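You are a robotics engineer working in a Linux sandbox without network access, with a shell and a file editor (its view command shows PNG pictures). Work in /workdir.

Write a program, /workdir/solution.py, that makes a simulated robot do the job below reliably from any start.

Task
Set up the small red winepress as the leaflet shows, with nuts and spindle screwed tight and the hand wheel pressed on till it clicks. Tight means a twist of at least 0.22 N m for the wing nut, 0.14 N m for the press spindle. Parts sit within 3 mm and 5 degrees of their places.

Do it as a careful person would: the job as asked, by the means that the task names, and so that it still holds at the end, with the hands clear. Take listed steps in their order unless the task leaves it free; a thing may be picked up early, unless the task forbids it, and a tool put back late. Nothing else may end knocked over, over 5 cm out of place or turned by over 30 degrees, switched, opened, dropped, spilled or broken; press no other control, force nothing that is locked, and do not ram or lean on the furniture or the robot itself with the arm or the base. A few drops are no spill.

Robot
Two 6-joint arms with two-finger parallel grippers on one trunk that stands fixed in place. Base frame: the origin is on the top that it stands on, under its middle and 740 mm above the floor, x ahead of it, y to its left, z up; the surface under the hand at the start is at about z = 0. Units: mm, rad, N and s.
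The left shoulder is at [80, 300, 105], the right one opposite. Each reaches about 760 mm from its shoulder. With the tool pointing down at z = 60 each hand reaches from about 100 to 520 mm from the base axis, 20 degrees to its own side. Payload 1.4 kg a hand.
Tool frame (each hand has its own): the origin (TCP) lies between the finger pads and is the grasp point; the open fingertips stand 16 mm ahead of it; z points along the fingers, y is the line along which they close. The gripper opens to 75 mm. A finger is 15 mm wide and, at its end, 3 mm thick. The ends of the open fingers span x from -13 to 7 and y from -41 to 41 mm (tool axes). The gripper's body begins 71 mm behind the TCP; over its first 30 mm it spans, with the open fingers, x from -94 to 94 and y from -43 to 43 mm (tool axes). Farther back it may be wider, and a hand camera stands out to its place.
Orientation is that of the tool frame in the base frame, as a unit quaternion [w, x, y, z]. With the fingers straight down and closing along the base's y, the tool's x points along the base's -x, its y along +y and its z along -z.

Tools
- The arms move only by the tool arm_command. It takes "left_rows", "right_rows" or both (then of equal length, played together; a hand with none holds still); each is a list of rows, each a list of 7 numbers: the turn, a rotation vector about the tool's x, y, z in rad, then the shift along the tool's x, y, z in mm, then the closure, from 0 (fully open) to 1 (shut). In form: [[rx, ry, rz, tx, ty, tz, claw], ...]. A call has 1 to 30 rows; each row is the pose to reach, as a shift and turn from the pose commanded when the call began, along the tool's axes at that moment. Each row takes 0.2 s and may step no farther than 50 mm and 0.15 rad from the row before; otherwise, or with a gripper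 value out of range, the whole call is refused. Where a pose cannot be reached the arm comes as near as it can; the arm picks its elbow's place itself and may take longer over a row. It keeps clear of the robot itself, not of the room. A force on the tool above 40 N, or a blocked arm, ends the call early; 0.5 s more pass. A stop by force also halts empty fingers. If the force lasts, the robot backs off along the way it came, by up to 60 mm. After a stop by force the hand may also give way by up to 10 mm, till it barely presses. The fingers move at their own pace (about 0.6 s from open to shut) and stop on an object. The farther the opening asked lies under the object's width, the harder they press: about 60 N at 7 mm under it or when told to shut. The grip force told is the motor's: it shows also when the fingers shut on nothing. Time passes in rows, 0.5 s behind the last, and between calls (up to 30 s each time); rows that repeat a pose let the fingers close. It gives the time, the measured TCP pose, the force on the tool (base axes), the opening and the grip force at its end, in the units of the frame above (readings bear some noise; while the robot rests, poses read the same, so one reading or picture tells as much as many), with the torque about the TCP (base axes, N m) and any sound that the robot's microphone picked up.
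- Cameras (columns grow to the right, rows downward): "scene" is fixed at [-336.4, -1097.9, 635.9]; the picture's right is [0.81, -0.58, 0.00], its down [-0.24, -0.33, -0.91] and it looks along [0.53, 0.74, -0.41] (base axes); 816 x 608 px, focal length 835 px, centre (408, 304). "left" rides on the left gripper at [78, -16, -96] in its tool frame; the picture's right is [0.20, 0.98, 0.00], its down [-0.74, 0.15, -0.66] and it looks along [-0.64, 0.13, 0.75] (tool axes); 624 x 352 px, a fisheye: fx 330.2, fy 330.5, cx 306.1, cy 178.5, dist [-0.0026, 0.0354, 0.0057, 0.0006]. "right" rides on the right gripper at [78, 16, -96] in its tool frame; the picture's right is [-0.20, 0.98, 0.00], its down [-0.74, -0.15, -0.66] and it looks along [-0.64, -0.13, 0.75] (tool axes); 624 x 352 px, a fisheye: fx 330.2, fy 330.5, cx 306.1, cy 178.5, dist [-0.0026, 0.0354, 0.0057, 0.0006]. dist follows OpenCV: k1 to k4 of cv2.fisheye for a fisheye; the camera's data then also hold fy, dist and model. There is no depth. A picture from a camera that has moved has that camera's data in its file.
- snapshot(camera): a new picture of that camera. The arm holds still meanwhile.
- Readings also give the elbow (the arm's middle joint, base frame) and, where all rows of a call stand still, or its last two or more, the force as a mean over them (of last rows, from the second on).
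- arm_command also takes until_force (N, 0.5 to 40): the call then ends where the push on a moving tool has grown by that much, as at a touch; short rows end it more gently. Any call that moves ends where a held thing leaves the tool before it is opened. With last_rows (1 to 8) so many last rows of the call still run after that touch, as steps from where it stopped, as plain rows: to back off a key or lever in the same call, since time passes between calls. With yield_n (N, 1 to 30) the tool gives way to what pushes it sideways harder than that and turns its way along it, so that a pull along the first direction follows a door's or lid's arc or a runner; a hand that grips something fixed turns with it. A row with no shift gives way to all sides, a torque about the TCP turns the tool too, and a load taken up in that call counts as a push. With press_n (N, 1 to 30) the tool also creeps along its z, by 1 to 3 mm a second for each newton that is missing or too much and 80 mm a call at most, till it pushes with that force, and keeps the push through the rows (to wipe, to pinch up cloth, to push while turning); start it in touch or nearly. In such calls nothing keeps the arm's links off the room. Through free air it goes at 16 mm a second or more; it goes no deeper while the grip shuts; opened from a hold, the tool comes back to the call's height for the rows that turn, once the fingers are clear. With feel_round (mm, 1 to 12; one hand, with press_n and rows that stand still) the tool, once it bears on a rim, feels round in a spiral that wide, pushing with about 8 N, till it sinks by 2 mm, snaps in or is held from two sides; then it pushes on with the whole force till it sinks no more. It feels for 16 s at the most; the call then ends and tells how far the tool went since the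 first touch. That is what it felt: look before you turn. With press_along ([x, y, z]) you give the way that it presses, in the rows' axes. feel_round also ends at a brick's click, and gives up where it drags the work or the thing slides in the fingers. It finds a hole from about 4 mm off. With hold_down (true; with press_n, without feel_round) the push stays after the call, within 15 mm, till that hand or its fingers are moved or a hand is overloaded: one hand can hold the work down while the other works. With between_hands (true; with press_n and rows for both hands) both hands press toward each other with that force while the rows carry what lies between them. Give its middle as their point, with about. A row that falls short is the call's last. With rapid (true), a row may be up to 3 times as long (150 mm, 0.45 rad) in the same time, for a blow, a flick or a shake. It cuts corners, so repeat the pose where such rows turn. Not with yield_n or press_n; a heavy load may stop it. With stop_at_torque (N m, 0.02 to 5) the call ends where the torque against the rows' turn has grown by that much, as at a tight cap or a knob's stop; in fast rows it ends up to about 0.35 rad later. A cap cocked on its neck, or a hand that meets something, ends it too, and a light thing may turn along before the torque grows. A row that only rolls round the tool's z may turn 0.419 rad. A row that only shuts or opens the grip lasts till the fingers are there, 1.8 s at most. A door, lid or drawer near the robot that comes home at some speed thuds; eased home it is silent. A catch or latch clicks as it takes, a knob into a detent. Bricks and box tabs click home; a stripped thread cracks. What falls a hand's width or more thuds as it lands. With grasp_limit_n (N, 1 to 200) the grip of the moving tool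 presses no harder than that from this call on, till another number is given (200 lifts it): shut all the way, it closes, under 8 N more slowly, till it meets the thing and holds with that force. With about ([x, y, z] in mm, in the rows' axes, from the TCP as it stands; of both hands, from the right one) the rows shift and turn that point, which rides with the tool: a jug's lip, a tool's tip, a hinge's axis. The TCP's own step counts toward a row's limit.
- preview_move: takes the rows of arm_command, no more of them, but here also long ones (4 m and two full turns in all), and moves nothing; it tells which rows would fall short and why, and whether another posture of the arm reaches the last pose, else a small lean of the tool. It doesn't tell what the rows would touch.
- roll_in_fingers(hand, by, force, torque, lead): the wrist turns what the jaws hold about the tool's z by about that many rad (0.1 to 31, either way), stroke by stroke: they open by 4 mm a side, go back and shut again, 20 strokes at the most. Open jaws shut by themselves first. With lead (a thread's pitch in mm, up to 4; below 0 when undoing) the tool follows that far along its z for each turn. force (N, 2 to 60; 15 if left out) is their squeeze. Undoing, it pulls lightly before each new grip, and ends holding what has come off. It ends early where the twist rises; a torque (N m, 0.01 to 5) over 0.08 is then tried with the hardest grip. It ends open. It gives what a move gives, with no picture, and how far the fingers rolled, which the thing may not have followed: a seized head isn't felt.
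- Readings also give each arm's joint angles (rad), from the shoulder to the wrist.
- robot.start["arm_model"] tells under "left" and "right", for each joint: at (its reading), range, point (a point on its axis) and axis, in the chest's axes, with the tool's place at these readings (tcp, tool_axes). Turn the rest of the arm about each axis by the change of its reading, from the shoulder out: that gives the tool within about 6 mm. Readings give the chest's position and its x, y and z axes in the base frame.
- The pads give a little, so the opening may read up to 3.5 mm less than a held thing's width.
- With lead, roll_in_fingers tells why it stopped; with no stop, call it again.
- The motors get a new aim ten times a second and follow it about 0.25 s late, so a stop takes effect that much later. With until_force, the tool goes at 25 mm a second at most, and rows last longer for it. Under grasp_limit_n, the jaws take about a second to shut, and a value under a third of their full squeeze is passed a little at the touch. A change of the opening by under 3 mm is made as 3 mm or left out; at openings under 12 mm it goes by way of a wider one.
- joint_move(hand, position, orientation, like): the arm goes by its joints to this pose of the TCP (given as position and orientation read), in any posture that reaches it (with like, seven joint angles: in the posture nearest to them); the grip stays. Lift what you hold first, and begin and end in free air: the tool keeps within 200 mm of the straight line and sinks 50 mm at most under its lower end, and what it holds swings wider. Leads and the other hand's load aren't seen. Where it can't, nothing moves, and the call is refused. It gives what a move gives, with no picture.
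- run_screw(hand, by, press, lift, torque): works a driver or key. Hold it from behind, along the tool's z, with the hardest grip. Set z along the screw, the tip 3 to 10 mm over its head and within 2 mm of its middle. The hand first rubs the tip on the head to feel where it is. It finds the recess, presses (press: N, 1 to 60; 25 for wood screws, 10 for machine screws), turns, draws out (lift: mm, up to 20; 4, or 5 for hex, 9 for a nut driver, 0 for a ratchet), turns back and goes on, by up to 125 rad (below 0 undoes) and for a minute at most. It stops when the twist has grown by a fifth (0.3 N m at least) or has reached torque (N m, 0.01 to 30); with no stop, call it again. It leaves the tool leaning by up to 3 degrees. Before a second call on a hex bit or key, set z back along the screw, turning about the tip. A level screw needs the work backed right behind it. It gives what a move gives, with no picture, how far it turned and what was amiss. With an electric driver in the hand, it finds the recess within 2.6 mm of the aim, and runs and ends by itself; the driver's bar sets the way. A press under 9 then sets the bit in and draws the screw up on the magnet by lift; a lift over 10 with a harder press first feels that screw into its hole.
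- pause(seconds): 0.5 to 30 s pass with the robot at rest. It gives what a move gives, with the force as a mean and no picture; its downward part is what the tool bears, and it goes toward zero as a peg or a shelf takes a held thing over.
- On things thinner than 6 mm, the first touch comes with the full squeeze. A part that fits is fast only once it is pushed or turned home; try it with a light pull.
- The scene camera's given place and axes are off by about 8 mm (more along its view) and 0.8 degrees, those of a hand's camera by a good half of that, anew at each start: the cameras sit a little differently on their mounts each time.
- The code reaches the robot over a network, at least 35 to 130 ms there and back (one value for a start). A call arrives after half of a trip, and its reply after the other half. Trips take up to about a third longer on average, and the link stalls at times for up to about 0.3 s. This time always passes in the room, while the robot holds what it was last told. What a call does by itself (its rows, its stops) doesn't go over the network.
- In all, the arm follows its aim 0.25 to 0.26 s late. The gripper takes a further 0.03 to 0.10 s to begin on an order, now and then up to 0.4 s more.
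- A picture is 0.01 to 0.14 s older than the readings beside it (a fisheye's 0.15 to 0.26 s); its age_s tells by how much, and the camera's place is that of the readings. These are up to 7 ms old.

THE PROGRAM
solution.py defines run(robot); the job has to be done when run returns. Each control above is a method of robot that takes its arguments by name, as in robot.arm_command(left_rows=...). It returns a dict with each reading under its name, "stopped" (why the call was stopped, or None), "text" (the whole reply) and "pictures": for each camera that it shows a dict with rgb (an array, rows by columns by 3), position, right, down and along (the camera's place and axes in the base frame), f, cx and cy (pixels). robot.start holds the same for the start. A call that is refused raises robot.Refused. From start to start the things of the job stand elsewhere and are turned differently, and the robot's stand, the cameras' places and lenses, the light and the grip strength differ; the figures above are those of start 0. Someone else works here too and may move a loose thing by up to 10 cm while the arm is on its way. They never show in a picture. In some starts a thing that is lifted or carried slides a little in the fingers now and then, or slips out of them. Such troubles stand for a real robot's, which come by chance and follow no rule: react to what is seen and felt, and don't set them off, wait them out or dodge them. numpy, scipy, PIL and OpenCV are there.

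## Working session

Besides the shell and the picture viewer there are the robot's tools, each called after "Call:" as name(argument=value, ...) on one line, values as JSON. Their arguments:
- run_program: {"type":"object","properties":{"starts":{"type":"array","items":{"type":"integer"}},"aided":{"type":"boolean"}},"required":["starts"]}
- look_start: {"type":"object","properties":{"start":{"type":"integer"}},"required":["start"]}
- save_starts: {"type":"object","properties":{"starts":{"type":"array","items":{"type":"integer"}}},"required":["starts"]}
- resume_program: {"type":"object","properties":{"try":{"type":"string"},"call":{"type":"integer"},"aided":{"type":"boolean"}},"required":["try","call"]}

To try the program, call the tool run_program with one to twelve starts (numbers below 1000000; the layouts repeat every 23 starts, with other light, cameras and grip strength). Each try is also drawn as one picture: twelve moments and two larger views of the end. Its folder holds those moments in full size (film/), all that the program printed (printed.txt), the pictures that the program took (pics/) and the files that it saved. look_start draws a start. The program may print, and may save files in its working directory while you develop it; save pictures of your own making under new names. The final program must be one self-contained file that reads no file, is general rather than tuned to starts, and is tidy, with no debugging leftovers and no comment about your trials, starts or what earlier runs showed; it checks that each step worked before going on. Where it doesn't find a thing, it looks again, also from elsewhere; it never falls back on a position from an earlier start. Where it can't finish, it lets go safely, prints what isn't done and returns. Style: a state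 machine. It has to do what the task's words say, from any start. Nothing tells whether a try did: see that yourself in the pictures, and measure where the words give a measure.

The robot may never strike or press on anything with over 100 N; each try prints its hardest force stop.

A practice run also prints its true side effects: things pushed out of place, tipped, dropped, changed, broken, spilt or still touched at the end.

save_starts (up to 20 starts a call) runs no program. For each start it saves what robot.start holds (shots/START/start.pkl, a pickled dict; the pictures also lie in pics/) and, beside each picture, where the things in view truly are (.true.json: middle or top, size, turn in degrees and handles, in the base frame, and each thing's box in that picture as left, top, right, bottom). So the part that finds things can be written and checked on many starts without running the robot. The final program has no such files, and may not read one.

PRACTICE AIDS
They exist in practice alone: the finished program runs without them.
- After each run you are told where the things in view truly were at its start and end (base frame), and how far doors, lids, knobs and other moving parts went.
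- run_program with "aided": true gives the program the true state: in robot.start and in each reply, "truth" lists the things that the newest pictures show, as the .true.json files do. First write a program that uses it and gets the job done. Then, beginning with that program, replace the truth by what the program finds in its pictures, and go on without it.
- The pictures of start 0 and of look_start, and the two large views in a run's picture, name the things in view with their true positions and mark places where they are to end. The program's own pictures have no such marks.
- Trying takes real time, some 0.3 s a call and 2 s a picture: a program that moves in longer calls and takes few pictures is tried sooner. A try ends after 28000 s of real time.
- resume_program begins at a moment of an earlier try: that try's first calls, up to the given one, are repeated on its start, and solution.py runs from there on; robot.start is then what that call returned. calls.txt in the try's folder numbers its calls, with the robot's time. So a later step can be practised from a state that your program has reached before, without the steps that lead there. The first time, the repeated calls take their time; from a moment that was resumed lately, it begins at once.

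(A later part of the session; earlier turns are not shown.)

```bash
cd /workdir; cat src/60_arm.py src/70_scene.py
```

```text
# ---------------------------------------------------------------------------
# Driving a soft arm with friction
# ---------------------------------------------------------------------------

FULL_OPENING = 75.0
STIFFNESS = np.array([80.0, 80.0, 80.0, 10.0, 10.0, 10.0]) * 1000
SLACK = np.array([0.12, 0.12, 0.15, 0.2, 0.2, 0.2]) * DEG
READING_NOISE = np.full(6, 0.03 * DEG)
MOUNTS = {1: motion([78, -16, -96, -0.599, -0.488, 1.304]), -1: motion([78, 16, -96, -0.516, -0.633, 1.690])}
SWINGS = lattice([1], *[(-1, 1)] * 5) * [1.0, 1.5, 1.5, 1.5, 1.5, 1.2] * DEG
ORIGIN = np.zeros(3)


class Trouble(Exception):
    """Something didn't go as it should; the state machine decides what follows."""


def paced(path, speeds):
    """Rows along a joint path, at about the given mm a row for each leg, eased at both ends."""
    poses = forward(path, 0)
    steps = six_vector(inv(poses[:-1]) @ poses[1:])
    times = np.r_[0, np.cumsum(np.maximum(norm(steps[:, :3]), 330 * norm(steps[:, 3:])) / speeds + 1e-6)]
    rows = int(times[-1]) + 4
    rates = np.minimum(1, np.minimum(np.arange(1, rows + 1) / 2, np.arange(rows, 0, -1) ** 1.5 / 8))
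    at = times[-1] * np.cumsum(rates) / rates.sum()
    return np.stack([np.interp(at, times, joint) for joint in path.T], 1)


def within_limits(q, margin):
    return np.clip(q, JOINT_LOW + margin, JOINT_HIGH - margin)


def give(frames, point):
    """How far each joint's aim has to lie beyond the joint for a point of the tool to press down with 1 N."""
    return -jacobian(frames, apply(frames[-1], point))[..., 2] / STIFFNESS


class Friction:
    """Learns how far each joint's aim has to lead the joint: friction, sag and the load's weight."""

    def __init__(self):
        self.belief = Belief()
        band, growth = np.array([0.22, 0.3, 0.3, 0.4, 0.4, 0.3]), np.array([0, 0.1, 0.07, 0.1, 0.1, 0.1])
        self.model = self.belief.add(np.r_[band, growth, np.zeros(12)] * DEG,
                                     np.repeat([0.12, 0.04, 0.15, 0.06], 6) * DEG)
        self.weight = self.belief.add(np.zeros(1), [0.0])

    def terms(self, q, direction):
        load = gravity_torque(q)
        factors = np.stack([direction, direction * np.abs(load), np.ones_like(q), load], -2)
        lift = -give(links(q, 0), ORIGIN)
        return np.concatenate([factors[..., k, None, :] * np.eye(6) for k in range(4)] + [lift[..., None]], -1)

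    def lead(self, q, direction):
        return self.terms(q, direction + 0 * q) @ np.r_[self.model.value, self.weight.value]

    def learn(self, q, direction, lead, spread):
        weight = np.diag(np.ones(6) / spread ** 2)
        surprise = np.clip(lead - self.lead(q, direction), -5 * spread, 5 * spread)
        self.belief.loosen(self.model, np.repeat([0.01, 0, 0.04, 0], 6) * DEG)
        self.belief.update([[(self.terms(q, direction), weight, weight @ surprise)]])

    def expect_load(self, spread):
        self.belief.reset(self.weight, np.zeros(1), [spread])


class Arm:
    def __init__(self, robot, belief, hand):
        self.robot, self.belief, self.hand = robot, belief, hand
        self.side = 1 if hand == "left" else -1
        base = Frame(belief, None, belief.add(np.eye(4), [8, 8, 8, 0.03, 0.03, 0.03]))
        flex, flex_spread = np.array([[0, 0.7, 0.95, 7, 13, 13], [0.1, 0.4, 0.4, 2, 3, 4]]) / 1000
        errors = belief.add(np.r_[np.zeros(6), flex], np.r_[np.full(6, 0.035), flex_spread])
        self.tool = Tool(base, self.side, errors, belief.add(np.zeros(6), SLACK), self.joints(robot.start))
        self.eye = Frame(belief, self.tool, belief.add(MOUNTS[self.side], [3, 3, 5, 0.006, 0.006, 0.006]))
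        self.friction, self.wood = Friction(), np.zeros(3)
        self.reply, self.held, self.claw = robot.start, None, 0.0
        self.forget_aim()

    q = property(lambda self: self.tool.q)
    pose = property(lambda self: self.tool.pose)
    opening = property(lambda self: self.reply[self.hand + "_opening"])
    twist = property(lambda self: self.reply[self.hand + "_ft_torque"][2])
    base = property(lambda self: np.array([60.0, 300.0 * self.side, 0.0]))

    def joints(self, reply):
        q = np.array(reply[self.hand + "_joint angles"], float)[[0, 1, 3, 4, 5, 6]]
        return (q - [0, 0, 0, 0, np.pi / 2, 0]) * [-self.side, 1, 1, 1, -self.side, -self.side]

    def read(self, reply):
        q = self.joints(reply)
        self.belief.fade(self.tool.slack, np.exp(-norm(q - self.q) / 1.5), SLACK)
        self.belief.loosen(self.tool.slack, READING_NOISE)
        self.reply, self.tool.q = reply, q

    def forget_aim(self):
        """Rows count from the commanded pose; after a stop that is only known roughly."""
        self.aim, self.aim_known, self.direction = self.q, False, np.zeros(6)

    def fix_aim(self):
        """In free air, a joint move makes the commanded pose known again."""
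        if self.aim_known:
            return
        aim = within_limits(self.aim, 0.02)
        pose = forward(aim, self.side)
        x, y, z, w = Rotation.from_matrix(pose[:3, :3]).as_quat().tolist()
        try:
            self.read(self.robot.joint_move(hand=self.hand, position=pose[:3, 3].tolist(), orientation=[w, x, y, z]))
            self.aim, self.aim_known = aim, True
        except self.robot.Refused:
            pass

    def send(self, aims, **options):
        """Plays joint aims as rows, split where a step or a call would be too long."""
        aims = np.r_[[self.aim], within_limits(aims, 0.005)]
        poses = forward(aims, self.side)
        steps = six_vector(inv(poses[:-1]) @ poses[1:])
        parts = np.maximum(norm(steps[:, :3]) / 46, norm(steps[:, 3:]) / 0.14).astype(int) + 1
        aims = np.concatenate([np.linspace(a, b, n + 1)[1:] for a, b, n in zip(aims, aims[1:], parts)])
        for chunk in np.array_split(aims, -(-len(aims) // 30)):
            steps = six_vector(inv(forward(self.aim, self.side)) @ forward(chunk, self.side))
            rows = np.c_[steps[:, 3:], steps[:, :3], np.full(len(steps), self.claw)].tolist()
            try:
                reply = self.robot.arm_command(**{self.hand + "_rows": rows}, **options)
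            except self.robot.Refused as refusal:
                raise Trouble(f"a move of the {self.hand} arm was refused: {refusal}")
            self.read(reply)
            self.aim = chunk[-1]
            if reply["stopped"] or any("out of reach" in key for key in reply):
                self.forget_aim()
                raise Trouble(f"the {self.hand} arm stopped short: {reply['stopped'] or 'out of reach'}")

    def lead_for(self, rows):
        """The aims that take the joints along the rows against their friction."""
        directions, last = [], self.q
        for q in rows:
            self.direction = np.clip(self.direction + (q - last) / (0.08 * DEG), -1, 1)
            directions.append(self.direction)
            last = q
        return rows + self.friction.lead(rows, np.array(directions))

    def bear(self, rows, point, forces, swings=0.0):
        """Follows rows while a point of the tool presses down with the given forces.

        Meanwhile all joints swing to and fro, which keeps them from sticking and rocks the tool about that point.
        """
        frames = self.tool.frames(rows[-1])
        swing = SWINGS[norm(SWINGS @ jacobian(frames, apply(frames[-1], point))[:, :3]).argmin()]
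        beats = swings * (-1) ** (np.arange(len(rows)) // 2)
        self.direction = np.zeros(6)
        bends = forces[:, None] * give(self.tool.frames(rows), point)
        self.send(rows + self.friction.lead(rows, self.direction) + bends + np.outer(beats, swing))

    def settle(self, q, point):
        """In free air, a swing that dies down leaves the joints nearer to their aims than a plain move does."""
        self.bear(np.tile(q, (18, 1)), point, np.zeros(18), np.r_[np.linspace(1, 0.2, 17), 0])
        self.friction.learn(self.q, self.direction, self.aim - self.q, 0.17 * DEG)

    def follow(self, path, speed=32, free=True):
        """Runs along a joint path. In free air the arm has to arrive, and its lag is learnt from."""
        rows, aim_known = paced(np.r_[[self.q], path], speed), self.aim_known
        self.send(self.lead_for(np.r_[rows, rows[-1:]]))
        if free and norm((self.tool.pose_at(within_limits(rows[-1], 0.01)) - self.pose)[:3, 3]) > 24 - 10 * aim_known:
            raise Trouble(f"the {self.hand} arm is held back")
        if free:
            spread = np.where(np.abs(self.direction) > 0.99, 0.25, 0.7) * DEG
            self.friction.learn(self.q, self.direction, self.aim - self.q, spread)

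    def straight(self, pose, start=None):
        """The joint path on which the tool goes straight to a pose."""
        return self.tool.joints_for(between(self.pose if start is None else start, pose, np.linspace(0, 1, 13)[1:]))

    def relax(self):
        """Takes the strain off the joints, so that the tool stays where it is and pushes nothing."""
        self.direction = np.zeros(6)
        self.send(np.linspace(self.aim, self.q + self.friction.lead(self.q, self.direction), 3)[1:])

    def grip(self, opening, force=200):
        self.claw = float(np.clip(1 - opening / FULL_OPENING, 0, 1))
        self.send([self.aim] * 2, grasp_limit_n=force)

    def still_picture(self):
        """A picture that keeps its camera's place when the arm moves on."""
        return self.snapshot(types.SimpleNamespace(pose=self.eye.pose, local=self.eye.local))

    def snapshot(self, eye=None):
        data = self.robot.snapshot(camera=self.hand)["pictures"][self.hand]
        return Picture(data, eye or self.eye, self.opening, self.wood)
# ---------------------------------------------------------------------------
# The scene: both arms and all things, kept up to date from pictures
# ---------------------------------------------------------------------------

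# Postures of the left arm (mirrored for the right) whose pictures cover its side of the table.
SURVEY = np.array([
    [1.3, -0.15, 1.5, 1.4, 0.7, -1.9], [1.1, 0.2, 1.35, 1.3, 0.95, -1.85], [1.05, -0.35, 1.85, 1.4, 0.95, -1.85],
    [0.05, -0.1, 1.55, 1.25, 0.8, -1.8], [-0.35, 0.1, 1.25, 1.3, 0.45, -1.8], [-0.2, -0.4, 1.55, 1.45, 0, 0],
    [-0.35, -0.2, 1.55, 1.45, -0.8, 1.85], [0.25, -0.1, 1.65, 1.3, -0.85, 1.8], [-0.3, -0.55, 1.85, 1.45, -0.9, 1.8]])
SURVEY_OPENINGS = (75, 15, 45, 15, 15, 75, 15, 30, 15)
PARK = np.array([0.6, -0.5, 1.6, 1.35, 0, 0])
FINDING_ORDER = ("press", "ring", "hoop", "yoke", "rack", "block", "plunger", "wheel", "beaker", "parcel", "spindle", "nut")
ON_TABLE = np.array([1, 1, 0.02, 2e-4, 2e-4, 0.02])
USUAL_SUPPORT = {"parcel": 0.35, "spindle": 0.56, "beaker": 0.63, "nut": 0.66}
CONVINCING, DOUBTFUL = 0.62, 0.45
COARSE_TO_FINE = ((12, 5), (8, 2.5), (4, 1.3), (3, 0.8))


def mirrored(q, side):
    return q * [side, 1, 1, 1, side, side]


class Sighting:
    """A shape that is fixed to a frame, as one picture shows it."""

    def __init__(self, picture, frame, shape, screens, reach, offset=np.eye(4)):
        self.picture, self.frame, self.offset = picture, frame, offset
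        self.edges = Edges(picture, shape, self.pose, screens, reach)

    @property
    def pose(self):
        return inv(self.picture.eye.pose) @ self.frame.pose @ self.offset

    def term(self, blur):
        T, G = self.frame.relative(self.picture.eye)
        return (adjoint(inv(self.offset)) @ G, *self.edges.pull(T @ self.offset, blur))


class Scene:
    def __init__(self, robot):
        self.belief = Belief()
        self.arms = [Arm(robot, self.belief, hand) for hand in ("left", "right")]
        counts = dict.fromkeys(SHAPES, 1) | {"stave": 8, "nut": 2}
        self.things = [Thing(self.belief, kind) for kind, count in counts.items() for _ in range(count)]
        self.press, self.bench = self.one("press"), None
        for stave, place in zip(self.all("stave"), RACK_PLACES):
            stave.put(place, [0.4, 0.4, 0.1, 0.002, 0.002, 0.01], self.one("rack"))

    def all(self, kind):
        return [thing for thing in self.things if thing.kind == kind]

    def one(self, kind):
        return self.all(kind)[0]

    def fit(self, sightings, schedule):
        """Updates the belief from the sightings that `sightings(reach)` makes, coarse to fine."""
        def rounds():
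            for reach, blur in schedule:
                seen = [sighting for sighting in sightings(reach) if sighting.edges.count > 3]
                for _ in range(3):
                    yield [sighting.term(blur) for sighting in seen]
        self.belief.update(rounds())

    def sightings(self, pictures, things, reach):
        known = [thing for thing in self.things if thing.known]
        poses = np.array([thing.pose for thing in known])
        for picture in pictures:
            seen = inv(picture.eye.pose) @ poses
            middles = np.array([apply(T, thing.shape.middle) for T, thing in zip(seen, known)])
            cones = np.arcsin(np.minimum(1, [thing.shape.radius for thing in known] / norm(middles)))
            for k, thing in enumerate(known):
                if thing in things and angle_between(middles[k], UP) < 1.0 + cones[k]:
                    near = np.flatnonzero(angle_between(middles, middles[k]) < cones + cones[k])
                    screens = [apply(seen[j], known[j].shape.triangles) for j in near if j != k]
                    yield Sighting(picture, thing, thing.shape, [picture.gripper] + screens, reach)

    def finger_sightings(self, pictures, reach):
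        for picture, side in itertools.product(pictures, (1, -1)):
            others = np.r_[GRIPPER_BODY.triangles, THICK_FINGERS[-side].triangles - [0, side * picture.opening / 2, 0]]
            screens = [apply(inv(picture.eye.local.value), others)]
            yield Sighting(picture, picture.eye.parent, FINGERS[side], screens, reach, shift(y=side * picture.opening / 2))

    def survey(self):
        """Takes pictures from above with both hands. Each keeps the arm's slack at its moment."""
        for arm in self.arms:
            arm.fix_aim()
            part = np.linspace(0, 1, 9)[1:]
            lean = turn(2, arm.q[0]) @ turn(1, -0.55 * part) @ turn(2, -arm.q[0])
            lift = shift(z=(270 - arm.pose[2, 3]) * part) @ about(arm.pose[:3, 3], lean) @ arm.pose
            arm.follow(np.r_[arm.tool.joints_for(lift), [mirrored(PARK, arm.side)]])
        pictures = []
        for arm in self.arms:
            for q, opening in zip(mirrored(SURVEY, arm.side), SURVEY_OPENINGS):
                arm.claw = 1 - opening / FULL_OPENING
                arm.follow(np.linspace(arm.q, q, 30))
                tool = Tool(arm.tool.parent, arm.side, arm.tool.errors, self.belief.add(np.zeros(6), SLACK), arm.q)
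                pictures.append(arm.snapshot(Frame(self.belief, tool, arm.eye.local)))
            arm.follow(np.linspace(arm.q, mirrored(PARK, arm.side), 30))
        return pictures

    def find_mount(self, arm, pictures):
        """Tries the camera all round its given place, and keeps the place from which the fingers fit best."""
        seen = list(self.finger_sightings([picture for picture in pictures if picture.wood is arm.wood], 30))
        moves = shift(*lattice(span(8, 1), span(8, 1), span(12, 2)).T)
        scores = sum(sighting.edges.agreement(inv(moves) @ sighting.pose, 2).sum(1) for sighting in seen)
        arm.eye.local.value = arm.eye.local.value @ moves[scores.argmax()]

    def calibrate(self, pictures):
        """Finds the arms' errors from the fingers, from shared features and from the table's plane."""
        for arm in self.arms:
            self.find_mount(arm, pictures)
        self.fit(lambda reach: self.finger_sightings(pictures, reach), COARSE_TO_FINE[1:])
        for picture in pictures:
            picture.place_gripper()
        features = {picture: picture.features() for picture in pictures}
        overlaps = [Overlap(a, b, features) for a, b in itertools.combinations(pictures, 2)]
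        overlaps = [overlap for overlap in overlaps if overlap.rays.shape[1] >= 8]
        self.belief.update([overlap.term(blur) for overlap in overlaps] for blur in (30, 20, 12, 8, 5, 3, 2, 1, 1))
        table = table_plane(pictures)
        for arm in self.arms:
            arm.tool.parent.local.value = inv(table) @ arm.tool.parent.pose
        ahead = level_grid((120, -150), (500, 150), 10).reshape(-1, 3)
        for arm in self.arms:
            own = [(picture, apply(inv(picture.eye.pose), ahead)) for picture in pictures if picture.wood is arm.wood]
            seen = [picture.tints_at(points[picture.shows(points, [picture.gripper])]) for picture, points in own]
            arm.wood[:] = np.median(np.concatenate(seen), 0)
        return overlaps

    def take_stock(self):
        """Surveys the table, calibrates both arms and finds the things."""
        lasting = len(self.belief.unknowns)
        pictures = self.survey()
        overlaps = self.calibrate(pictures)
        top = TopView(pictures, AREA)
        self.bench = Bench(top)
        sheet = find_leaflet(np.concatenate([overlap.points() for overlap in overlaps]))
        if sheet is not None:
            self.one("leaflet").put(sheet, ON_TABLE * [2, 2, 1, 1, 1, 0.5])
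        for kind in FINDING_ORDER:
            for thing in self.all(kind):
                self.locate(thing, top, RESTS[kind][:1], 0.15)
        self.fit(lambda reach: self.sightings(pictures, self.parts(), reach), COARSE_TO_FINE[2:])
        self.belief.drop_after(lasting)

    def parts(self):
        return [thing for thing in self.things if thing.known and thing.kind != "leaflet"]

    def support(self, picture, thing):
        """How well the picture bears out a thing's outline, against what is usual; 0 if it hardly shows it."""
        for sighting in self.sightings([picture], [thing], 3):
            if sighting.edges.count > 12:
                return sighting.edges.agreement(sighting.pose, 0.9).mean() / USUAL_SUPPORT.get(thing.kind, 0.72)
        return 0.0

    def examine(self, arm, thing, doubt, frame=None, instead=None):
        """Fits the scene to a new picture and tells how well it bears the thing out.

        The fit is tried with the thing as it was, shifted by `doubt` and at `instead`; if none of these
        convinces, also with the arm farther off. A thing that no fit finds is left as it was.
        """
        picture, eye = arm.snapshot(), arm.eye.pose[:3, 3]
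        near = [other for other in self.parts() if other is thing or norm(other.middle - eye) < 200 + other.shape.radius]
        before = self.belief.save()

        def attempt(scale, handicap, pose=None, wide=False):
            self.belief.restore(before)
            if pose is not None:
                thing.local.value = thing.local.value @ inv(thing.pose) @ pose
            thing.loosen(scale * doubt, frame)
            self.belief.loosen(arm.tool.slack, 3 * SLACK * wide)
            self.fit(lambda reach: self.sightings([picture], near, reach), ((26, 10),) * wide + COARSE_TO_FINE)
            support = self.support(picture, thing)
            return support - handicap, support, self.belief.save()

        outcomes = [attempt(0.1, 0), attempt(1, 0.1)] + ([] if instead is None else [attempt(0.3, -0.03, instead)])
        if max(outcome[1] for outcome in outcomes) < CONVINCING + 0.15:
            outcomes += [attempt(0.1, 0.1, instead, True), attempt(1.5, 0.15, None, True)]
        _, support, state = max(outcomes, key=lambda outcome: outcome[0])
        self.belief.restore(state if support > DOUBTFUL else before)
        if support <= DOUBTFUL:
            near = [other for other in near if other is not thing]
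            self.fit(lambda reach: self.sightings([picture], near, reach), COARSE_TO_FINE)
        return support

    def locate(self, thing, top, rests, least_merit):
        """Looks for a thing wherever the table is free."""
        thing.found = False
        staves = [stave.local.value for stave in self.all("stave") if stave.parent is thing and stave.found]
        shape = make_rack(staves) if thing.kind == "rack" else thing.shape
        grid = top.grid + 4 * UP
        allowed = (self.bench.inset(grid) > -30) & (np.minimum(self.distance(grid, 10), STAND.distance(grid)) > 3)
        screens = {picture: [picture.gripper] for picture in top.pictures}
        guesses = [Guess(thing.kind, shape, pose, top.pictures, screens) for rest in rests
                   for pose in top.candidates(thing.kind, shape, *rest, allowed, 3 if shape.radius > 50 else 8)]
        guesses = [guess for guess in guesses if self.distance(apply(guess.pose, shape.skin), 0).min() > -5
                   and sum(norm(guess.middle - place) < 10 for place in thing.missed_at) < 3]
        best = max(guesses, key=lambda guess: guess.merit, default=None)
        if best and best.merit > least_merit:
            thing.put(best.pose, 2 * ON_TABLE)
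            self.bench.take_in(apply(best.pose, shape.skin))

    def distance(self, points, enough, but=()):
        """The distance of points from the things, exact up to `enough`."""
        nearest = np.full(points.shape[:-1], float(enough))
        solids = [(thing.shape, thing.pose) for thing in self.things if thing.known and thing not in but]
        for shape, pose in solids:
            offsets = points - apply(pose, shape.middle)
            near = np.einsum("...i,...i", offsets, offsets) < (shape.radius + enough) ** 2
            if near.any():
                nearest[near] = np.minimum(nearest[near], shape.distance(apply(inv(pose), points[near])))
        return nearest
```

```bash
cd /workdir; cat src/75_paths.py src/78_parts.py
```

```text
# ---------------------------------------------------------------------------
# Paths that keep clear of the table, the things and the robot itself
# ---------------------------------------------------------------------------

WIDE = 28.0
HIGH = np.array([0, -0.35, 1.25, 1.3, 0, 0])
SMALL_SHIFTS = shift(*(9 * unit(lattice((-1, 0, 1), (-1, 0, 1), (0, 1))[np.arange(18) != 8] * 1.0)).T)
SMALL_TURNS = np.concatenate([shift(z=3) @ turn(axis, [-0.08, 0.08]) for axis in range(3)])


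def hand_balls(side, opening):
    finger = FINGER_BALLS + [0, opening / 2, 0, 0]
    return np.r_[finger, finger * [1, -1, 1, 1], HAND_BALLS, [CAMERA_BALL * [1, side, 1, 1]]]


def joint_line(a, b):
    return np.linspace(a, b, int(np.abs((b - a) * [2, 2, 2, 1, 1, 0.6]).max() / 0.08) + 2)[1:]


class Pilot:
    """Moves one arm through the scene."""

    def __init__(self, scene, arm):
        self.scene, self.arm = scene, arm
        self.other = next(other for other in scene.arms if other is not arm)
        self.random = np.random.default_rng(0)

    def room(self, q, opening, but=(), grasping=False):
        """The least free space round the arm, and what it carries, in each posture."""
        arm, scene = self.arm, self.scene
        hand = hand_balls(arm.side, opening)
        if arm.held and not grasping:
            hand = np.r_[hand, np.c_[apply(arm.held.local.value, arm.held.shape.skin), np.zeros(150)]]
        frames = arm.tool.frames(q)
        groups = [(6, hand), (3, LINK_BALLS[3]), (2, LINK_BALLS[2]), (1, LINK_BALLS[1])]
        points = np.concatenate([apply(frames[link], balls[:, :3]) for link, balls in groups], 1)
        radii = np.concatenate([balls[:, 3] for _, balls in groups])
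        above = points[..., 2] - radii
        if grasping:
            above[:, radii < 1] *= 6
        free = np.minimum(above - scene.bench.height(points), scene.distance(points, 80, (*but, arm.held)) - radii)
        coarse = np.flatnonzero((radii[:-3] > 5) | (np.arange(len(radii) - 3) % 5 == 0))
        robot = STAND.distance(points[:, coarse])
        robot[:, :-5] = np.minimum(robot[:, :-5], UPPER_ARM.distance(apply(inv(frames[1]), points[:, coarse[:-5]])))
        if not grasping:
            robot = np.minimum(robot, self.room_from_other(points[:, coarse]))
        return np.minimum(free.min(1), (robot - radii[coarse]).min(1)).clip(None, WIDE)

    def room_from_other(self, points):
        frames = self.other.tool.frames(self.other.q)
        groups = [*LINK_BALLS.items(), (6, np.array([(0, 0, -20, 60), (-44, 0, -90, 75), (70, 0, -100, 40)]))]
        centres = np.concatenate([apply(frames[link], balls[:, :3]) for link, balls in groups])
        return (norm(points[..., None, :] - centres) - np.concatenate([balls[:, 3] for _, balls in groups])).min(-1)

    def way_out(self, q):
        """Small steps that lead from a posture up and away into wide free space."""
        tool, opening = self.arm.tool, self.arm.opening
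        path, room = [q], self.room(q[None], opening)[0]
        while room < WIDE and len(path) < 25:
            pose = tool.pose_at(path[-1])
            moves = np.r_[SMALL_SHIFTS, about(pose[:3, 3], SMALL_TURNS)]
            options = within_limits(tool.joints_for(moves @ pose), 0.03)
            rooms = self.room(options, opening)
            rises = tool.pose_at(options)[:, 2, 3] - pose[2, 3]
            best = np.argmax(rooms + 0.25 * rises - 3 * norm(options - path[-1]))
            path.append(options[best])
            room = rooms[best]

    def bridge(self, start, goal):
        """The shortest free path over random raised postures; legs are checked as they are needed."""
        opening = self.arm.opening
        needed = min(WIDE - 6, self.room(np.array([start, goal]), opening).min() - 2)
        for scatter in (0.1, 0.25, 0.4):
            nodes = start + self.random.uniform(-0.1, 1.1, (80, 1)) * (goal - start)
            nodes[:, 1:4] += self.random.uniform(0, 1.1, (80, 1)) * (HIGH - nodes)[:, 1:4]
            nodes = within_limits(nodes + self.random.normal(0, scatter, nodes.shape), 0.05)
            nodes = np.r_[[start, goal], nodes[self.room(nodes, opening) >= WIDE]]
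            lengths = norm((nodes[:, None] - nodes) * [2, 2, 2, 1, 1, 0.6]) + 0.2
            free = set()
            for _ in range(80):
                _, before = dijkstra(lengths, indices=1, return_predecessors=True)
                stops = [0]
                while before[stops[-1]] >= 0:
                    stops.append(before[stops[-1]])
                legs = list(zip(stops, stops[1:]))
                for i, j in [leg for leg in legs if leg not in free]:
                    if self.room(joint_line(nodes[i], nodes[j]), opening).min() < needed:
                        lengths[i, j] = lengths[j, i] = 0
                        break
                    free.add((i, j))
                else:
                    if legs:
                        return np.concatenate([joint_line(nodes[i], nodes[j]) for i, j in legs])
                    break
        raise Trouble(f"the {self.arm.hand} arm finds no free path")

    def run(self, path):
        self.arm.follow(path, np.clip(1.3 * self.room(path, self.arm.opening), 8, 36))

    def withdraw(self):
        path = self.way_out(self.arm.q)
        if len(path) > 1:
            self.run(path[1:])

    def travel(self, goal):
        """Goes to a posture, by the shortest way if that is no tighter than its ends."""
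        arm = self.arm
        goal = within_limits(goal, 0.02)
        if self.room(arm.q[None], arm.opening)[0] < 4:
            self.withdraw()
        path = joint_line(arm.q, goal)
        rooms = self.room(np.r_[[arm.q], path], arm.opening)
        if rooms.min() < min(rooms[0], rooms[-1]) - 1 or (rooms < WIDE - 6).sum() > 5:
            out, back = self.way_out(arm.q), self.way_out(goal)[::-1]
            path = np.r_[out[1:], self.bridge(out[-1], back[0]), back[1:]]
        self.run(path)

    def viewpoint(self, point, distance, pitch, unlike=()):
        """A free posture whose camera sees a point from about `pitch` above, unlike the given directions."""
        arm = self.arm
        azimuth, down, roll, extra = lattice(span(180, 20)[1:], pitch + span(15, 15), span(180, 20)[1:], (0, 60, 140)).T
        sights = shift(*point) @ turn(2, azimuth * DEG) @ turn(1, (90 + down) * DEG) @ shift(z=-distance - extra)
        q = arm.tool.joints_for(sights @ turn(2, roll * DEG) @ turn(0, -0.27) @ inv(arm.eye.local.value))
        cost = 0.3 * norm(q - arm.q) + np.abs(down - pitch) / 30 + extra / 50
        for direction in unlike:
            cost += 3 * np.abs(sights[:, :3, 2] @ direction) ** 2
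        order = [k for k in np.argsort(cost) if joint_room(q[k]) > 0.08]
        for chosen in np.array_split(np.array(order[:300], int), 10) if len(order) >= 10 else ():
            lines = np.linspace(sights[chosen, :3, 3], point + 45 * -sights[chosen, :3, 2], 14, axis=1)
            clear = np.minimum(self.scene.distance(lines, 10, [self.other.held]), self.room_from_other(lines) + 35)
            good = chosen[(clear.min(1) > 3) & (self.room(q[chosen], arm.opening) > WIDE - 6)]
            if len(good):
                return q[good[0]]

    def park(self):
        if np.abs(self.arm.q - mirrored(PARK, self.arm.side)).max() > 0.1:
            self.travel(mirrored(PARK, self.arm.side))
# ---------------------------------------------------------------------------
# How each part is held, where it goes and how it gets there
# ---------------------------------------------------------------------------

def spins(count):
    return turn(2, np.arange(count) * 2 * np.pi / count)


def key(z, xy=(0, 0), twist=0, down=0):
    """A pose relative to a seat (mm, degrees), with the force that the hand presses down with there (N)."""
    return np.array([*xy, z, 0, 0, twist * DEG, down], float)


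def feel(rim, depth, twist=0, down=1.5):
    """Comes down on a rim without a push, and then presses on into it, turning to and fro."""
    return [key(rim - 1), key(rim - 2, twist=twist, down=down), key(rim - depth, twist=-twist, down=down)]


class Pinch(typing.NamedTuple):
    """The fingers close on a point of a part along `azimuth`, turned by `tilt` about the part's x axis.

    The point lies `depth` ahead of the TCP. For a pinch that only just holds, the fingertips `sink` on to the table.
    """
    point: tuple
    azimuth: float
    width: float
    depth: float
    tilt: float = 0
    sink: float = 0
    leeway: float = 3


class Hold:
    """A pinch, with the tool pitched about the line along which the fingers close."""

    def __init__(self, pinch, pitch, fit_to_seat=False):
        self.pinch = (shift(*pinch.point) @ turn(0, pinch.tilt * DEG) @ turn(2, (pinch.azimuth - 90) * DEG)
                      @ turn(1, np.pi - pitch))
        self.pose, self.pitch, self.fit_to_seat = self.pinch @ shift(z=-pinch.depth), pitch, fit_to_seat
        self.width, self.sink, self.leeway = pinch.width, pinch.sink, pinch.leeway
        self.opening = min(FULL_OPENING, pinch.width + 15 - pinch.sink)
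        self.cost = norm(np.array(pinch.point[:2])) / 70 + pinch.sink

    def fits(self, opening):
        return self.width - 3 - self.leeway < opening < self.width + self.leeway


class Part:
    """One step of the leaflet.

    `seats` lie in the frame of `base`. The part looks the same after each of the `twins` and fits its
    seat after each of the `turns`. `entry` leads through free air to just above the seat or its rim.
    `catch` finds the way past that rim, to below the height `caught`, with aims `stride` apart. `home`
    leads on to below the height `deep`, where the part is let go. The tool pitches by up to `pitch`
    degrees at the seat; the `spare` pinches serve only to move the part on the table. Once in, the part
    can lean by about `lean` rad.
    """

    def __init__(self, base, seats, twins, pinches, entry, home, catch=(), caught=2.2, deep=2.2, stride=0.0,
                 turns=None, spare=(), pitch=70, force=200, lift=16, lean=0.003):
        self.base, self.seats, self.force, self.lift = base, seats, force, lift
        self.play = np.array([0.4, 0.4, 0.4, lean, lean, 0.03])
        self.caught, self.deep, self.stride = caught, deep, stride
        self.twins, self.turns = twins, twins if turns is None else turns
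        self.entry, self.catch, self.home = (np.reshape(keys, (-1, 7)) for keys in (entry, catch, home))
        self.course = np.r_[self.entry, self.catch[-1:], self.home[-1:]]
        self.course[:, 2] = self.course[:, 2].clip(0)
        self.holds = [Hold(pinch, angle * DEG, pinch in pinches and abs(angle) <= pitch)
                      for pinch in (*pinches, *spare) for angle in span(130, 5)]


class Thread:
    """How a screwed part is turned: the pinches to take it by, and the twist at which it is surely tight."""

    def __init__(self, lead, twins, pinches, opening, snug, tight):
        self.lead, self.twins, self.pinches, self.opening = lead, twins, pinches, opening
        self.snug, self.tight = snug, tight


class Berth:
    """A seat, with the turn in which a part goes into it."""

    def __init__(self, base, seat, turned):
        self.base, self.seat, self.turned = base, seat, turned

    frame = property(lambda self: self.base.pose @ self.seat)

    def pose(self, keys):
        return self.frame @ motion(keys[..., :6]) @ self.turned

    def place(self, thing):
        """A thing's pose as a key."""
        return np.r_[six_vector(inv(self.frame) @ thing.pose @ inv(self.turned)), 0]

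    def offset(self, thing):
        """How far a thing is beside its seat and above it (mm), and how far it leans (rad)."""
        T = inv(self.frame) @ thing.pose
        return norm(T[:2, 3]), T[2, 3], angle_between(T[:3, 2], UP)

    def on_axis(self, thing):
        """The pose of a thing that stands straight over its seat, at the height and turn that it has."""
        T = inv(self.frame) @ thing.pose
        return self.frame @ shift(z=T[2, 3]) @ turn(2, heading(T[:, 0]))


ROUND = spins(24)
STUD_RIM = STUD_TOP - SHOULDER_Z
PLUNGER_SEAT = PLATE_TOP + PARCEL_HEIGHT + 1
SPINDLE_SEAT = PLUNGER_SEAT + PLUNGER_HEIGHT - SHOULDER_Z
SPINDLE_RIM = YOKE_HEIGHT - SPINDLE_SEAT
PARTS = {
    "beaker": Part("press", [shift(*BEAKER_SPOT, SPOT_TOP)], ROUND, [Pinch((0, 0, 28), 0, 53, 10)], force=20,
                   entry=[key(12, (-11, -11)), key(2, (-11, -11)), key(2)], home=[key(-1), key(-1, down=0.5)]),
    "ring": Part("press", [shift(z=TRAY_FLOOR)], spins(8), [Pinch((47.3, 0, 15), azimuth, 18.6, 10) for azimuth in (0, 180)],
                 entry=[key(16), key(7)], home=[*feel(4, 3, 2, 1), key(-1, down=1)], stride=0.8),
    "parcel": Part("press", [shift(z=PLATE_TOP)], ROUND, [Pinch((0, 0, 23), 0, 58, 10)], force=4,
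                   entry=[key(26), key(4)], home=[key(-1), key(-1, down=0.5)]),
    "stave": Part("ring", spins(8) @ shift(x=SLOT_RADIUS), spins(2), [Pinch((0, 0, 78), 0, 12, 8), Pinch((0, 0, 78), 90, 26, 11)],
                  lift=28, entry=[key(33), key(25.5)], catch=feel(RING_HEIGHT, 6, down=2), caught=19, stride=1.6,
                  home=[key(3, down=1.5)], deep=15, lean=0.015),
    "hoop": Part("ring", [shift(z=STAVE_LENGTH - HOOP_SKIRT)], spins(8),
                 [Pinch((50.4, 0, 14.5), azimuth, 15, 11) for azimuth in (0, 180)], entry=[key(24), key(16.5)],
                 catch=feel(HOOP_SKIRT, 4, 2, 1), caught=11.5, stride=0.8, home=[key(7, down=1)], deep=9.5),
    "plunger": Part("press", [shift(z=PLUNGER_SEAT)], ROUND, [Pinch((0, 0, 57), 0, 27.8, 10)],
                    entry=[key(63), key(30), key(5)], home=[key(-1), key(-1, down=0.5)], deep=3),
    "yoke": Part("press", [shift(z=SHOULDER_Z) @ turn(2, np.pi / 2)], spins(2),
                 [Pinch((x, 0, 9), 90, 27.8, 11) for x in (0, -35, 35, -70, 70)], entry=[key(34), key(29.5)],
                 catch=feel(STUD_RIM, 6, 1), caught=22.5, stride=0.8, home=[key(0, down=1.5)], deep=10),
    "nut": Part("press", shift(y=np.array([-POST_Y, POST_Y]), z=SHOULDER_Z + YOKE_HEIGHT), spins(2),
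                [Pinch((0, 0, 15), 0, 37.6, 12), Pinch((0, 0, 15), 0, 37.6, 17.5, sink=4)],
                spare=[Pinch((0, 0, 10.9), azimuth, 18, 12, tilt=90, leeway=7) for azimuth in (90, -90)],
                turns=ROUND, pitch=115, entry=[key(21), key(15)], catch=feel(STUD_RIM - YOKE_HEIGHT, 4, 4),
                caught=10.4, stride=0.8, home=[key(7, twist=-15, down=1.5)], deep=10.4),
    "spindle": Part("yoke", [shift(z=SPINDLE_SEAT)], spins(2), [Pinch((0, 0, 56.5), 0, 29, 10)], turns=ROUND, pitch=115,
                    spare=[Pinch((0, 0, 8), 0, 13.5, 13), Pinch((0, 0, 28), 0, 13.5, 12)],
                    entry=[key(SPINDLE_RIM + 9), key(SPINDLE_RIM + 3.5)], catch=feel(SPINDLE_RIM, 5, 4),
                    caught=SPINDLE_RIM - 1.4, stride=0.8, home=[key(SPINDLE_RIM - 6, twist=-15, down=1.5)],
                    deep=SPINDLE_RIM - 1.4),
    "wheel": Part("spindle", [shift(z=HEX_TOP)], ROUND, [Pinch((0, 0, 8), 0, 58, 12)], entry=[key(22), key(16.5)],
                  catch=feel(PEG_TOP - HEX_TOP - 1, 5, 4), caught=11, stride=0.8, home=[key(2, down=3)], deep=11),
}
THREADS = {
    "nut": Thread(1.25, spins(2), [Pinch((0, 0, 16), 0, 37.6, 11), Pinch((-13, 0, 17), 90, 3.4, 12)], 56, 0.22, 0.34),
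    "spindle": Thread(2.5, spins(72), [Pinch((0, 0, 56.5), 90, 28, 10)], 46, 0.18, 0.27),
}
```

```bash
cd /workdir; cat src/80_plans.py
```

```text
# ---------------------------------------------------------------------------
# Choosing arms, holds and postures
# ---------------------------------------------------------------------------

FINGER_EDGE = np.array([6.5, 0.0, 16.0])
FINGERTIP = np.array([0.0, 0.0, 14.0])
THUMB_OPENING = 31.0
CLICK_FORCES = np.arange(6.0, 49, 6)


def descent(*heights):
    return shift(z=np.array(heights, float))


class Plan:
    """Which arm takes which thing by which hold, and where to: a seat, or a spot on the table."""

    def __init__(self, cost, hand, thing, twin, hold):
        self.cost, self.hand, self.thing, self.twin, self.hold = cost, hand, thing, twin, hold
        self.spot = None


class Planner:
    def __init__(self, scene, hands):
        self.scene, self.hands = scene, hands
        self.random = np.random.default_rng(0)

    def strain(self, hand, poses, opening, thing=None, lenient=False):
        """How awkward each row of tool poses is; infinite where one is out of reach or the hand is in the table.

        Given the thing that is handled, the room round the whole arm counts too.
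        """
        balls = hand_balls(hand.arm.side, opening)
        lowest = (poses[..., 2, :3] @ balls[:, :3].T + poses[..., 2, 3:] - balls[:, 3]).min((-1, -2))
        q = hand.arm.tool.joints_for(poses)
        slack = joint_room(q).min(-1) + 0.03 * lenient
        reached = (slack > 0.03) & (lowest > -2 * lenient)
        cost = np.where(reached, 0.1 / slack.clip(0.03), np.inf)
        for tried in hand.tried:
            cost += 2 * np.exp(-(norm(q - tried).min(-1) / 0.3) ** 2)
        if thing and reached.any():
            room = hand.room(q[reached].reshape(-1, 6), opening, [thing], True) + 2 * lenient
            room = room.reshape(reached.sum(), -1).min(1)
            cost[reached] += np.where(room > 0.5, 6 / (room.clip(0) + 1), np.inf)
        return cost

    def holds(self, hand, thing, to_seat):
        """The holds in which the hand touches the part with its pads alone."""
        holds = [hold for hold in PARTS[thing.kind].holds if hold.fit_to_seat or not to_seat]
        for hold in holds:
            balls = hand_balls(hand.arm.side, hold.opening)
            if (thing.shape.distance(apply(hold.pose, balls[:, :3])) - balls[:, 3]).min() > 2:
                yield hold

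    def seatings(self, hand, thing, grasp, width, seat, lenient=False):
        """The strain of putting a part into a seat, for each of the turns in which it fits."""
        part = PARTS[thing.kind]
        poses = Berth(self.scene.one(part.base), seat, part.turns[:, None]).pose(part.course) @ grasp
        return self.strain(hand, poses, width + 8, thing, lenient)

    def berth_for_load(self, hand, seat):
        """The best way into the seat for what the hand holds; None if there is none."""
        thing = hand.arm.held
        part = PARTS[thing.kind]
        costs = self.seatings(hand, thing, inv(thing.local.value), hand.hold.width, seat, lenient=True)
        if np.isfinite(costs.min()):
            return Berth(self.scene.one(part.base), seat, part.turns[costs.argmin()])

    def pickings(self, hand, thing, poses, hold, roughly=False):
        """The strain of taking a part that lies at some poses, for each of its twins; `roughly` skips the room round it."""
        part = PARTS[thing.kind]
        grasps = poses[..., None, :, :] @ part.twins @ hold.pose
        pitch = np.arccos(-grasps[..., 2, 2].clip(-1, 1))
        usable = (np.abs(grasps[..., 2, 1]) < 0.4) & (pitch < (26 if hold.sink else 71) * DEG)
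        cost = np.full(usable.shape, np.inf)
        if usable.any():
            course = descent(0, part.lift) @ grasps[usable][:, None]
            cost[usable] = self.strain(hand, course, hold.opening, None if roughly else thing)
        return cost + 0.75 * pitch ** 2 + hold.cost

    def endings(self, thing, seat):
        """The arms and holds with which a part can be put into the seat, with their strain."""
        endings = [(hand, hold, self.seatings(hand, thing, hold.pose, hold.width, seat).min() + 0.75 * hold.pitch ** 2)
                   for hand in self.hands for hold in self.holds(hand, thing, True)]
        return [ending for ending in endings if np.isfinite(ending[2])]

    def hardest(self, thing, seats):
        """The index of the seat that is hardest to get at; it is filled while there is most room."""
        def ease(seat):
            return sum(np.exp(-strain - 2 * hold.pitch ** 2) for _, hold, strain in self.endings(thing, seat)
                       if hold.width == PARTS[thing.kind].holds[0].width)
        return int(np.argmin([ease(seat) for seat in seats])) if len(seats) > 2 else 0

    def best_pick(self, thing, pose, endings):
        plans = [Plan(np.inf, None, thing, None, None)]
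        for hand, hold, strain in endings:
            costs = self.pickings(hand, thing, pose, hold)
            plans.append(Plan(strain + costs.min(), hand, thing, PARTS[thing.kind].twins[costs.argmin()], hold))
        return min(plans, key=lambda plan: plan.cost)

    def clearance(self, thing, poses, enough):
        """The free space round a thing in each of some poses on the table."""
        skin = apply(poses, thing.shape.skin[::5])
        room = np.minimum(self.scene.distance(skin, enough, [thing]), STAND.distance(skin))
        return np.minimum(room, self.scene.bench.inset(skin) + 15).min(-1)

    def free_spots(self, thing):
        """For each way to lay a thing down: free poses on the table and how cramped they are."""
        for rest, _ in STEADY_RESTS[thing.kind]:
            middle = apply(rest, thing.shape.middle) * [1, 1, 0]
            x, y, yaw = self.random.uniform((130, -600, -np.pi), (560, 700, np.pi), (5000, 3)).T
            poses = shift(x, y) @ turn(2, yaw) @ shift(*-middle) @ rest
            bare = self.scene.bench.bare(apply(poses, thing.shape.skin[::5])).min(-1)
            room = self.clearance(thing, poses, 50)
            free = room > 20
            yield poses[free], (50 - room[free]) / 20 + 2 * (bare[free] < 8)

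    def spot_for_load(self, hand):
        """Where the hand can lay down what it holds."""
        thing = hand.arm.held
        for spots, cramped in self.free_spots(thing):
            spots = (spots[:, None] @ PARTS[thing.kind].twins[:2]).reshape(-1, 4, 4)
            poses = hand.tool_pose(descent(0, 20) @ spots[:, None])
            costs = np.repeat(cramped, 2) + self.strain(hand, poses, hand.hold.opening, lenient=True) + 10 * np.abs(poses[:, 0, 2, 1])
            costs += norm((poses[:, 0] - hand.arm.pose)[:, :2, 3]) / 300
            best = np.argsort(costs)[:80]
            costs = costs[best] + self.strain(hand, poses[best], hand.hold.opening, thing, lenient=True)
            if np.isfinite(costs.min(initial=np.inf)):
                return spots[best[costs.argmin()]]
        raise Trouble(f"there is no place to lay the {thing.kind} down")

    def first_legs(self, thing):
        """Some easy and some less easy ways to take a thing, wherever it is to go."""
        plans = [Plan(cost, hand, thing, twin, hold) for hand in self.hands for hold in self.holds(hand, thing, False)
                 for cost, twin in zip(self.pickings(hand, thing, thing.pose, hold), PARTS[thing.kind].twins)
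                 if np.isfinite(cost)]
        plans.sort(key=lambda plan: plan.cost)
        return [plans[k] for k in np.unique(np.geomspace(1, len(plans), 20).astype(int) - 1)] if plans else []

    def detour(self, thing, endings):
        """The best way to lay a thing down elsewhere, from where it can go to its seat, and the cost of both legs."""
        legs, best, least = self.first_legs(thing), None, np.inf
        for spots, cramped in self.free_spots(thing) if legs and endings else ():
            useful = sorted(endings, key=lambda ending: ending[2] + self.pickings(
                ending[0], thing, spots[:60], ending[1], roughly=True).min(initial=np.inf))[:14]
            courses = np.array([descent(0, 20) @ spots[:, None] @ leg.twin @ leg.hold.pose for leg in legs])
            there = np.array([leg.cost + self.strain(leg.hand, course, leg.hold.opening) for leg, course in zip(legs, courses)])
            there += 0.75 * np.arccos(-courses[:, :, 0, 2, 2].clip(-1, 1)) ** 2
            hopeful = np.argsort(there.min(0) + cramped)[:1200]
            onward = np.min([strain + self.pickings(hand, thing, spots[hopeful], hold, True).min(1)
                             for hand, hold, strain in useful], 0)
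            for k in hopeful[np.argsort((there.min(0) + cramped)[hopeful] + onward)[:30]]:
                onward = cramped[k] + self.best_pick(thing, spots[k], useful).cost
                for leg, course, cost in zip(legs, courses[:, k], there[:, k] + onward):
                    if cost < least:
                        cost += self.strain(leg.hand, course[None], leg.hold.opening, thing)[0]
                        if cost < least:
                            best, least, leg.spot = leg, cost, spots[k] @ leg.twin
            if best:
                break
        return best, least

    def plan(self, things, seat):
        """The next carry that takes one of the things to the seat or nearer to it; None if there is none."""
        endings = self.endings(things[0], seat)
        plan = min((self.best_pick(thing, thing.pose, endings) for thing in things), key=lambda plan: plan.cost)
        if plan.cost > 7:
            for thing in things:
                detour, cost = self.detour(thing, endings)
                if cost + 2 < plan.cost:
                    return detour
        return plan if np.isfinite(plan.cost) else None

    def hook(self, hand, thing, way):
        """The shut fingertips' poses just behind the nearest wall of a thing that is to go along `way`."""
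        azimuth, pitch, roll = lattice(span(20, 20), np.arange(5, 66, 10), span(105, 15)).T * DEG
        turned = turn(2, heading(-way) + azimuth) @ turn(1, np.pi - pitch) @ turn(2, roll) @ shift(z=-16)
        balls = hand_balls(hand.arm.side, 0)[:2 * len(FINGER_BALLS)]
        fingers = apply(turned, balls[:, :3])
        lifts = shift(z=2.5 - (fingers[..., 2] - balls[:, 3]).min(1))
        places = shift(*(thing.middle * [1, 1, 0] - span(thing.shape.radius + 30, 4)[:, None] * way).T)
        poses = places @ (lifts @ turned)[:, None]
        gaps = (thing.shape.distance(apply(inv(thing.pose) @ poses, balls[:, :3])) - balls[:, 3]).min(-1)
        behind = np.logical_or.accumulate(gaps < -1, 1) & (gaps > 4)
        return poses[np.arange(len(poses)), behind.argmax(1)][behind.any(1)], pitch[behind.any(1)]

    def drag(self, thing):
        """The hand, the hooking pose and the shift that draw a thing to where it is easier to take."""
        best, least = None, np.inf
        for hand, angle in itertools.product(self.hands, span(180, 20)[1:] * DEG):
            way = apply(turn(2, angle), unit((hand.arm.base - thing.middle) * [1, 1, 0]))
            shifts = np.arange(0, 131, 10)[:, None] * way
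            room = self.clearance(thing, shift(*shifts.T) @ thing.pose, 30)
            reach = norm((thing.middle + shifts - hand.arm.base)[:, :2])
            free = np.minimum.accumulate(room) > min(2, room[0] - 1)
            gain = np.where(free, room / 12 - np.abs(reach - 400) / 40, -np.inf)
            if gain[3:].max() > gain[0]:
                pull = shifts[3 + gain[3:].argmax()]
                poses, pitch = self.hook(hand, thing, way)
                course = np.array([shift(z=25), np.eye(4), shift(*pull / 2), shift(*pull)]) @ poses[:, None]
                costs = self.strain(hand, course, 0, thing) + 3 * pitch ** 2 - gain[3:].max()
                if costs.min(initial=np.inf) < least:
                    best, least = (hand, poses[costs.argmin()], pull), costs.min()
        return best

    def window(self, thing):
        """The hand, its grips and the range of bearings that give the longest strokes on a screwed part."""
        thread, axis = THREADS[thing.kind], shift(*thing.pose[:3, 3])
        best, most = None, 0
        for hand, pitch in itertools.product(self.hands, np.arange(20, 66, 5) * DEG):
            bearings = heading(thing.middle - hand.arm.base) + span(175, 5) * DEG
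            grips = np.array([turn(2, (90 - pinch.azimuth) * DEG) @ Hold(pinch, pitch).pose for pinch in thread.pinches])
            free = self.strain(hand, axis @ turn(2, bearings)[:, None] @ grips, thread.opening, thing) < 2.5
            for run in np.split(np.arange(len(free)), np.flatnonzero(np.diff(free)) + 1):
                score = min(len(run), 27) - 4 * pitch
                if free[run[0]] and score > most:
                    best, most = (hand, grips, bearings[run[0]], bearings[run[-1]]), score
        if not best:
            raise Trouble(f"no hand can turn the {thing.kind}")
        return best

    def thumb(self, wheel):
        """The hand and the pose, relative to the wheel's web, in which two fingertips can press hardest."""
        azimuth, pitch = lattice(span(180, 10)[1:], np.arange(15, 61, 5)).T * DEG
        turned = turn(2, azimuth) @ turn(1, np.pi - pitch) @ shift(*-FINGER_EDGE)
        web, options = apply(wheel.pose, WEB_TOP * UP), []
        for hand in self.hands:
            poses = shift(*web) @ descent(14, -4) @ turned[:, None]
            q = hand.arm.tool.joints_for(shift(*web) @ turned)
            bend = give(hand.arm.tool.frames(q), FINGER_EDGE)
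            force = (CLICK_FORCES * (joint_room(q[:, None] + CLICK_FORCES[:, None] * bend[:, None]) > 0.01)).max(1)
            costs = self.strain(hand, poses, THUMB_OPENING, wheel) - force / 4 + 100 * norm(bend)
            options.append((costs.min(), hand, turned[costs.argmin()]))
        cost, hand, pose = min(options, key=lambda option: option[0])
        if not np.isfinite(cost):
            raise Trouble("no hand can press on the wheel")
        return hand, pose
```

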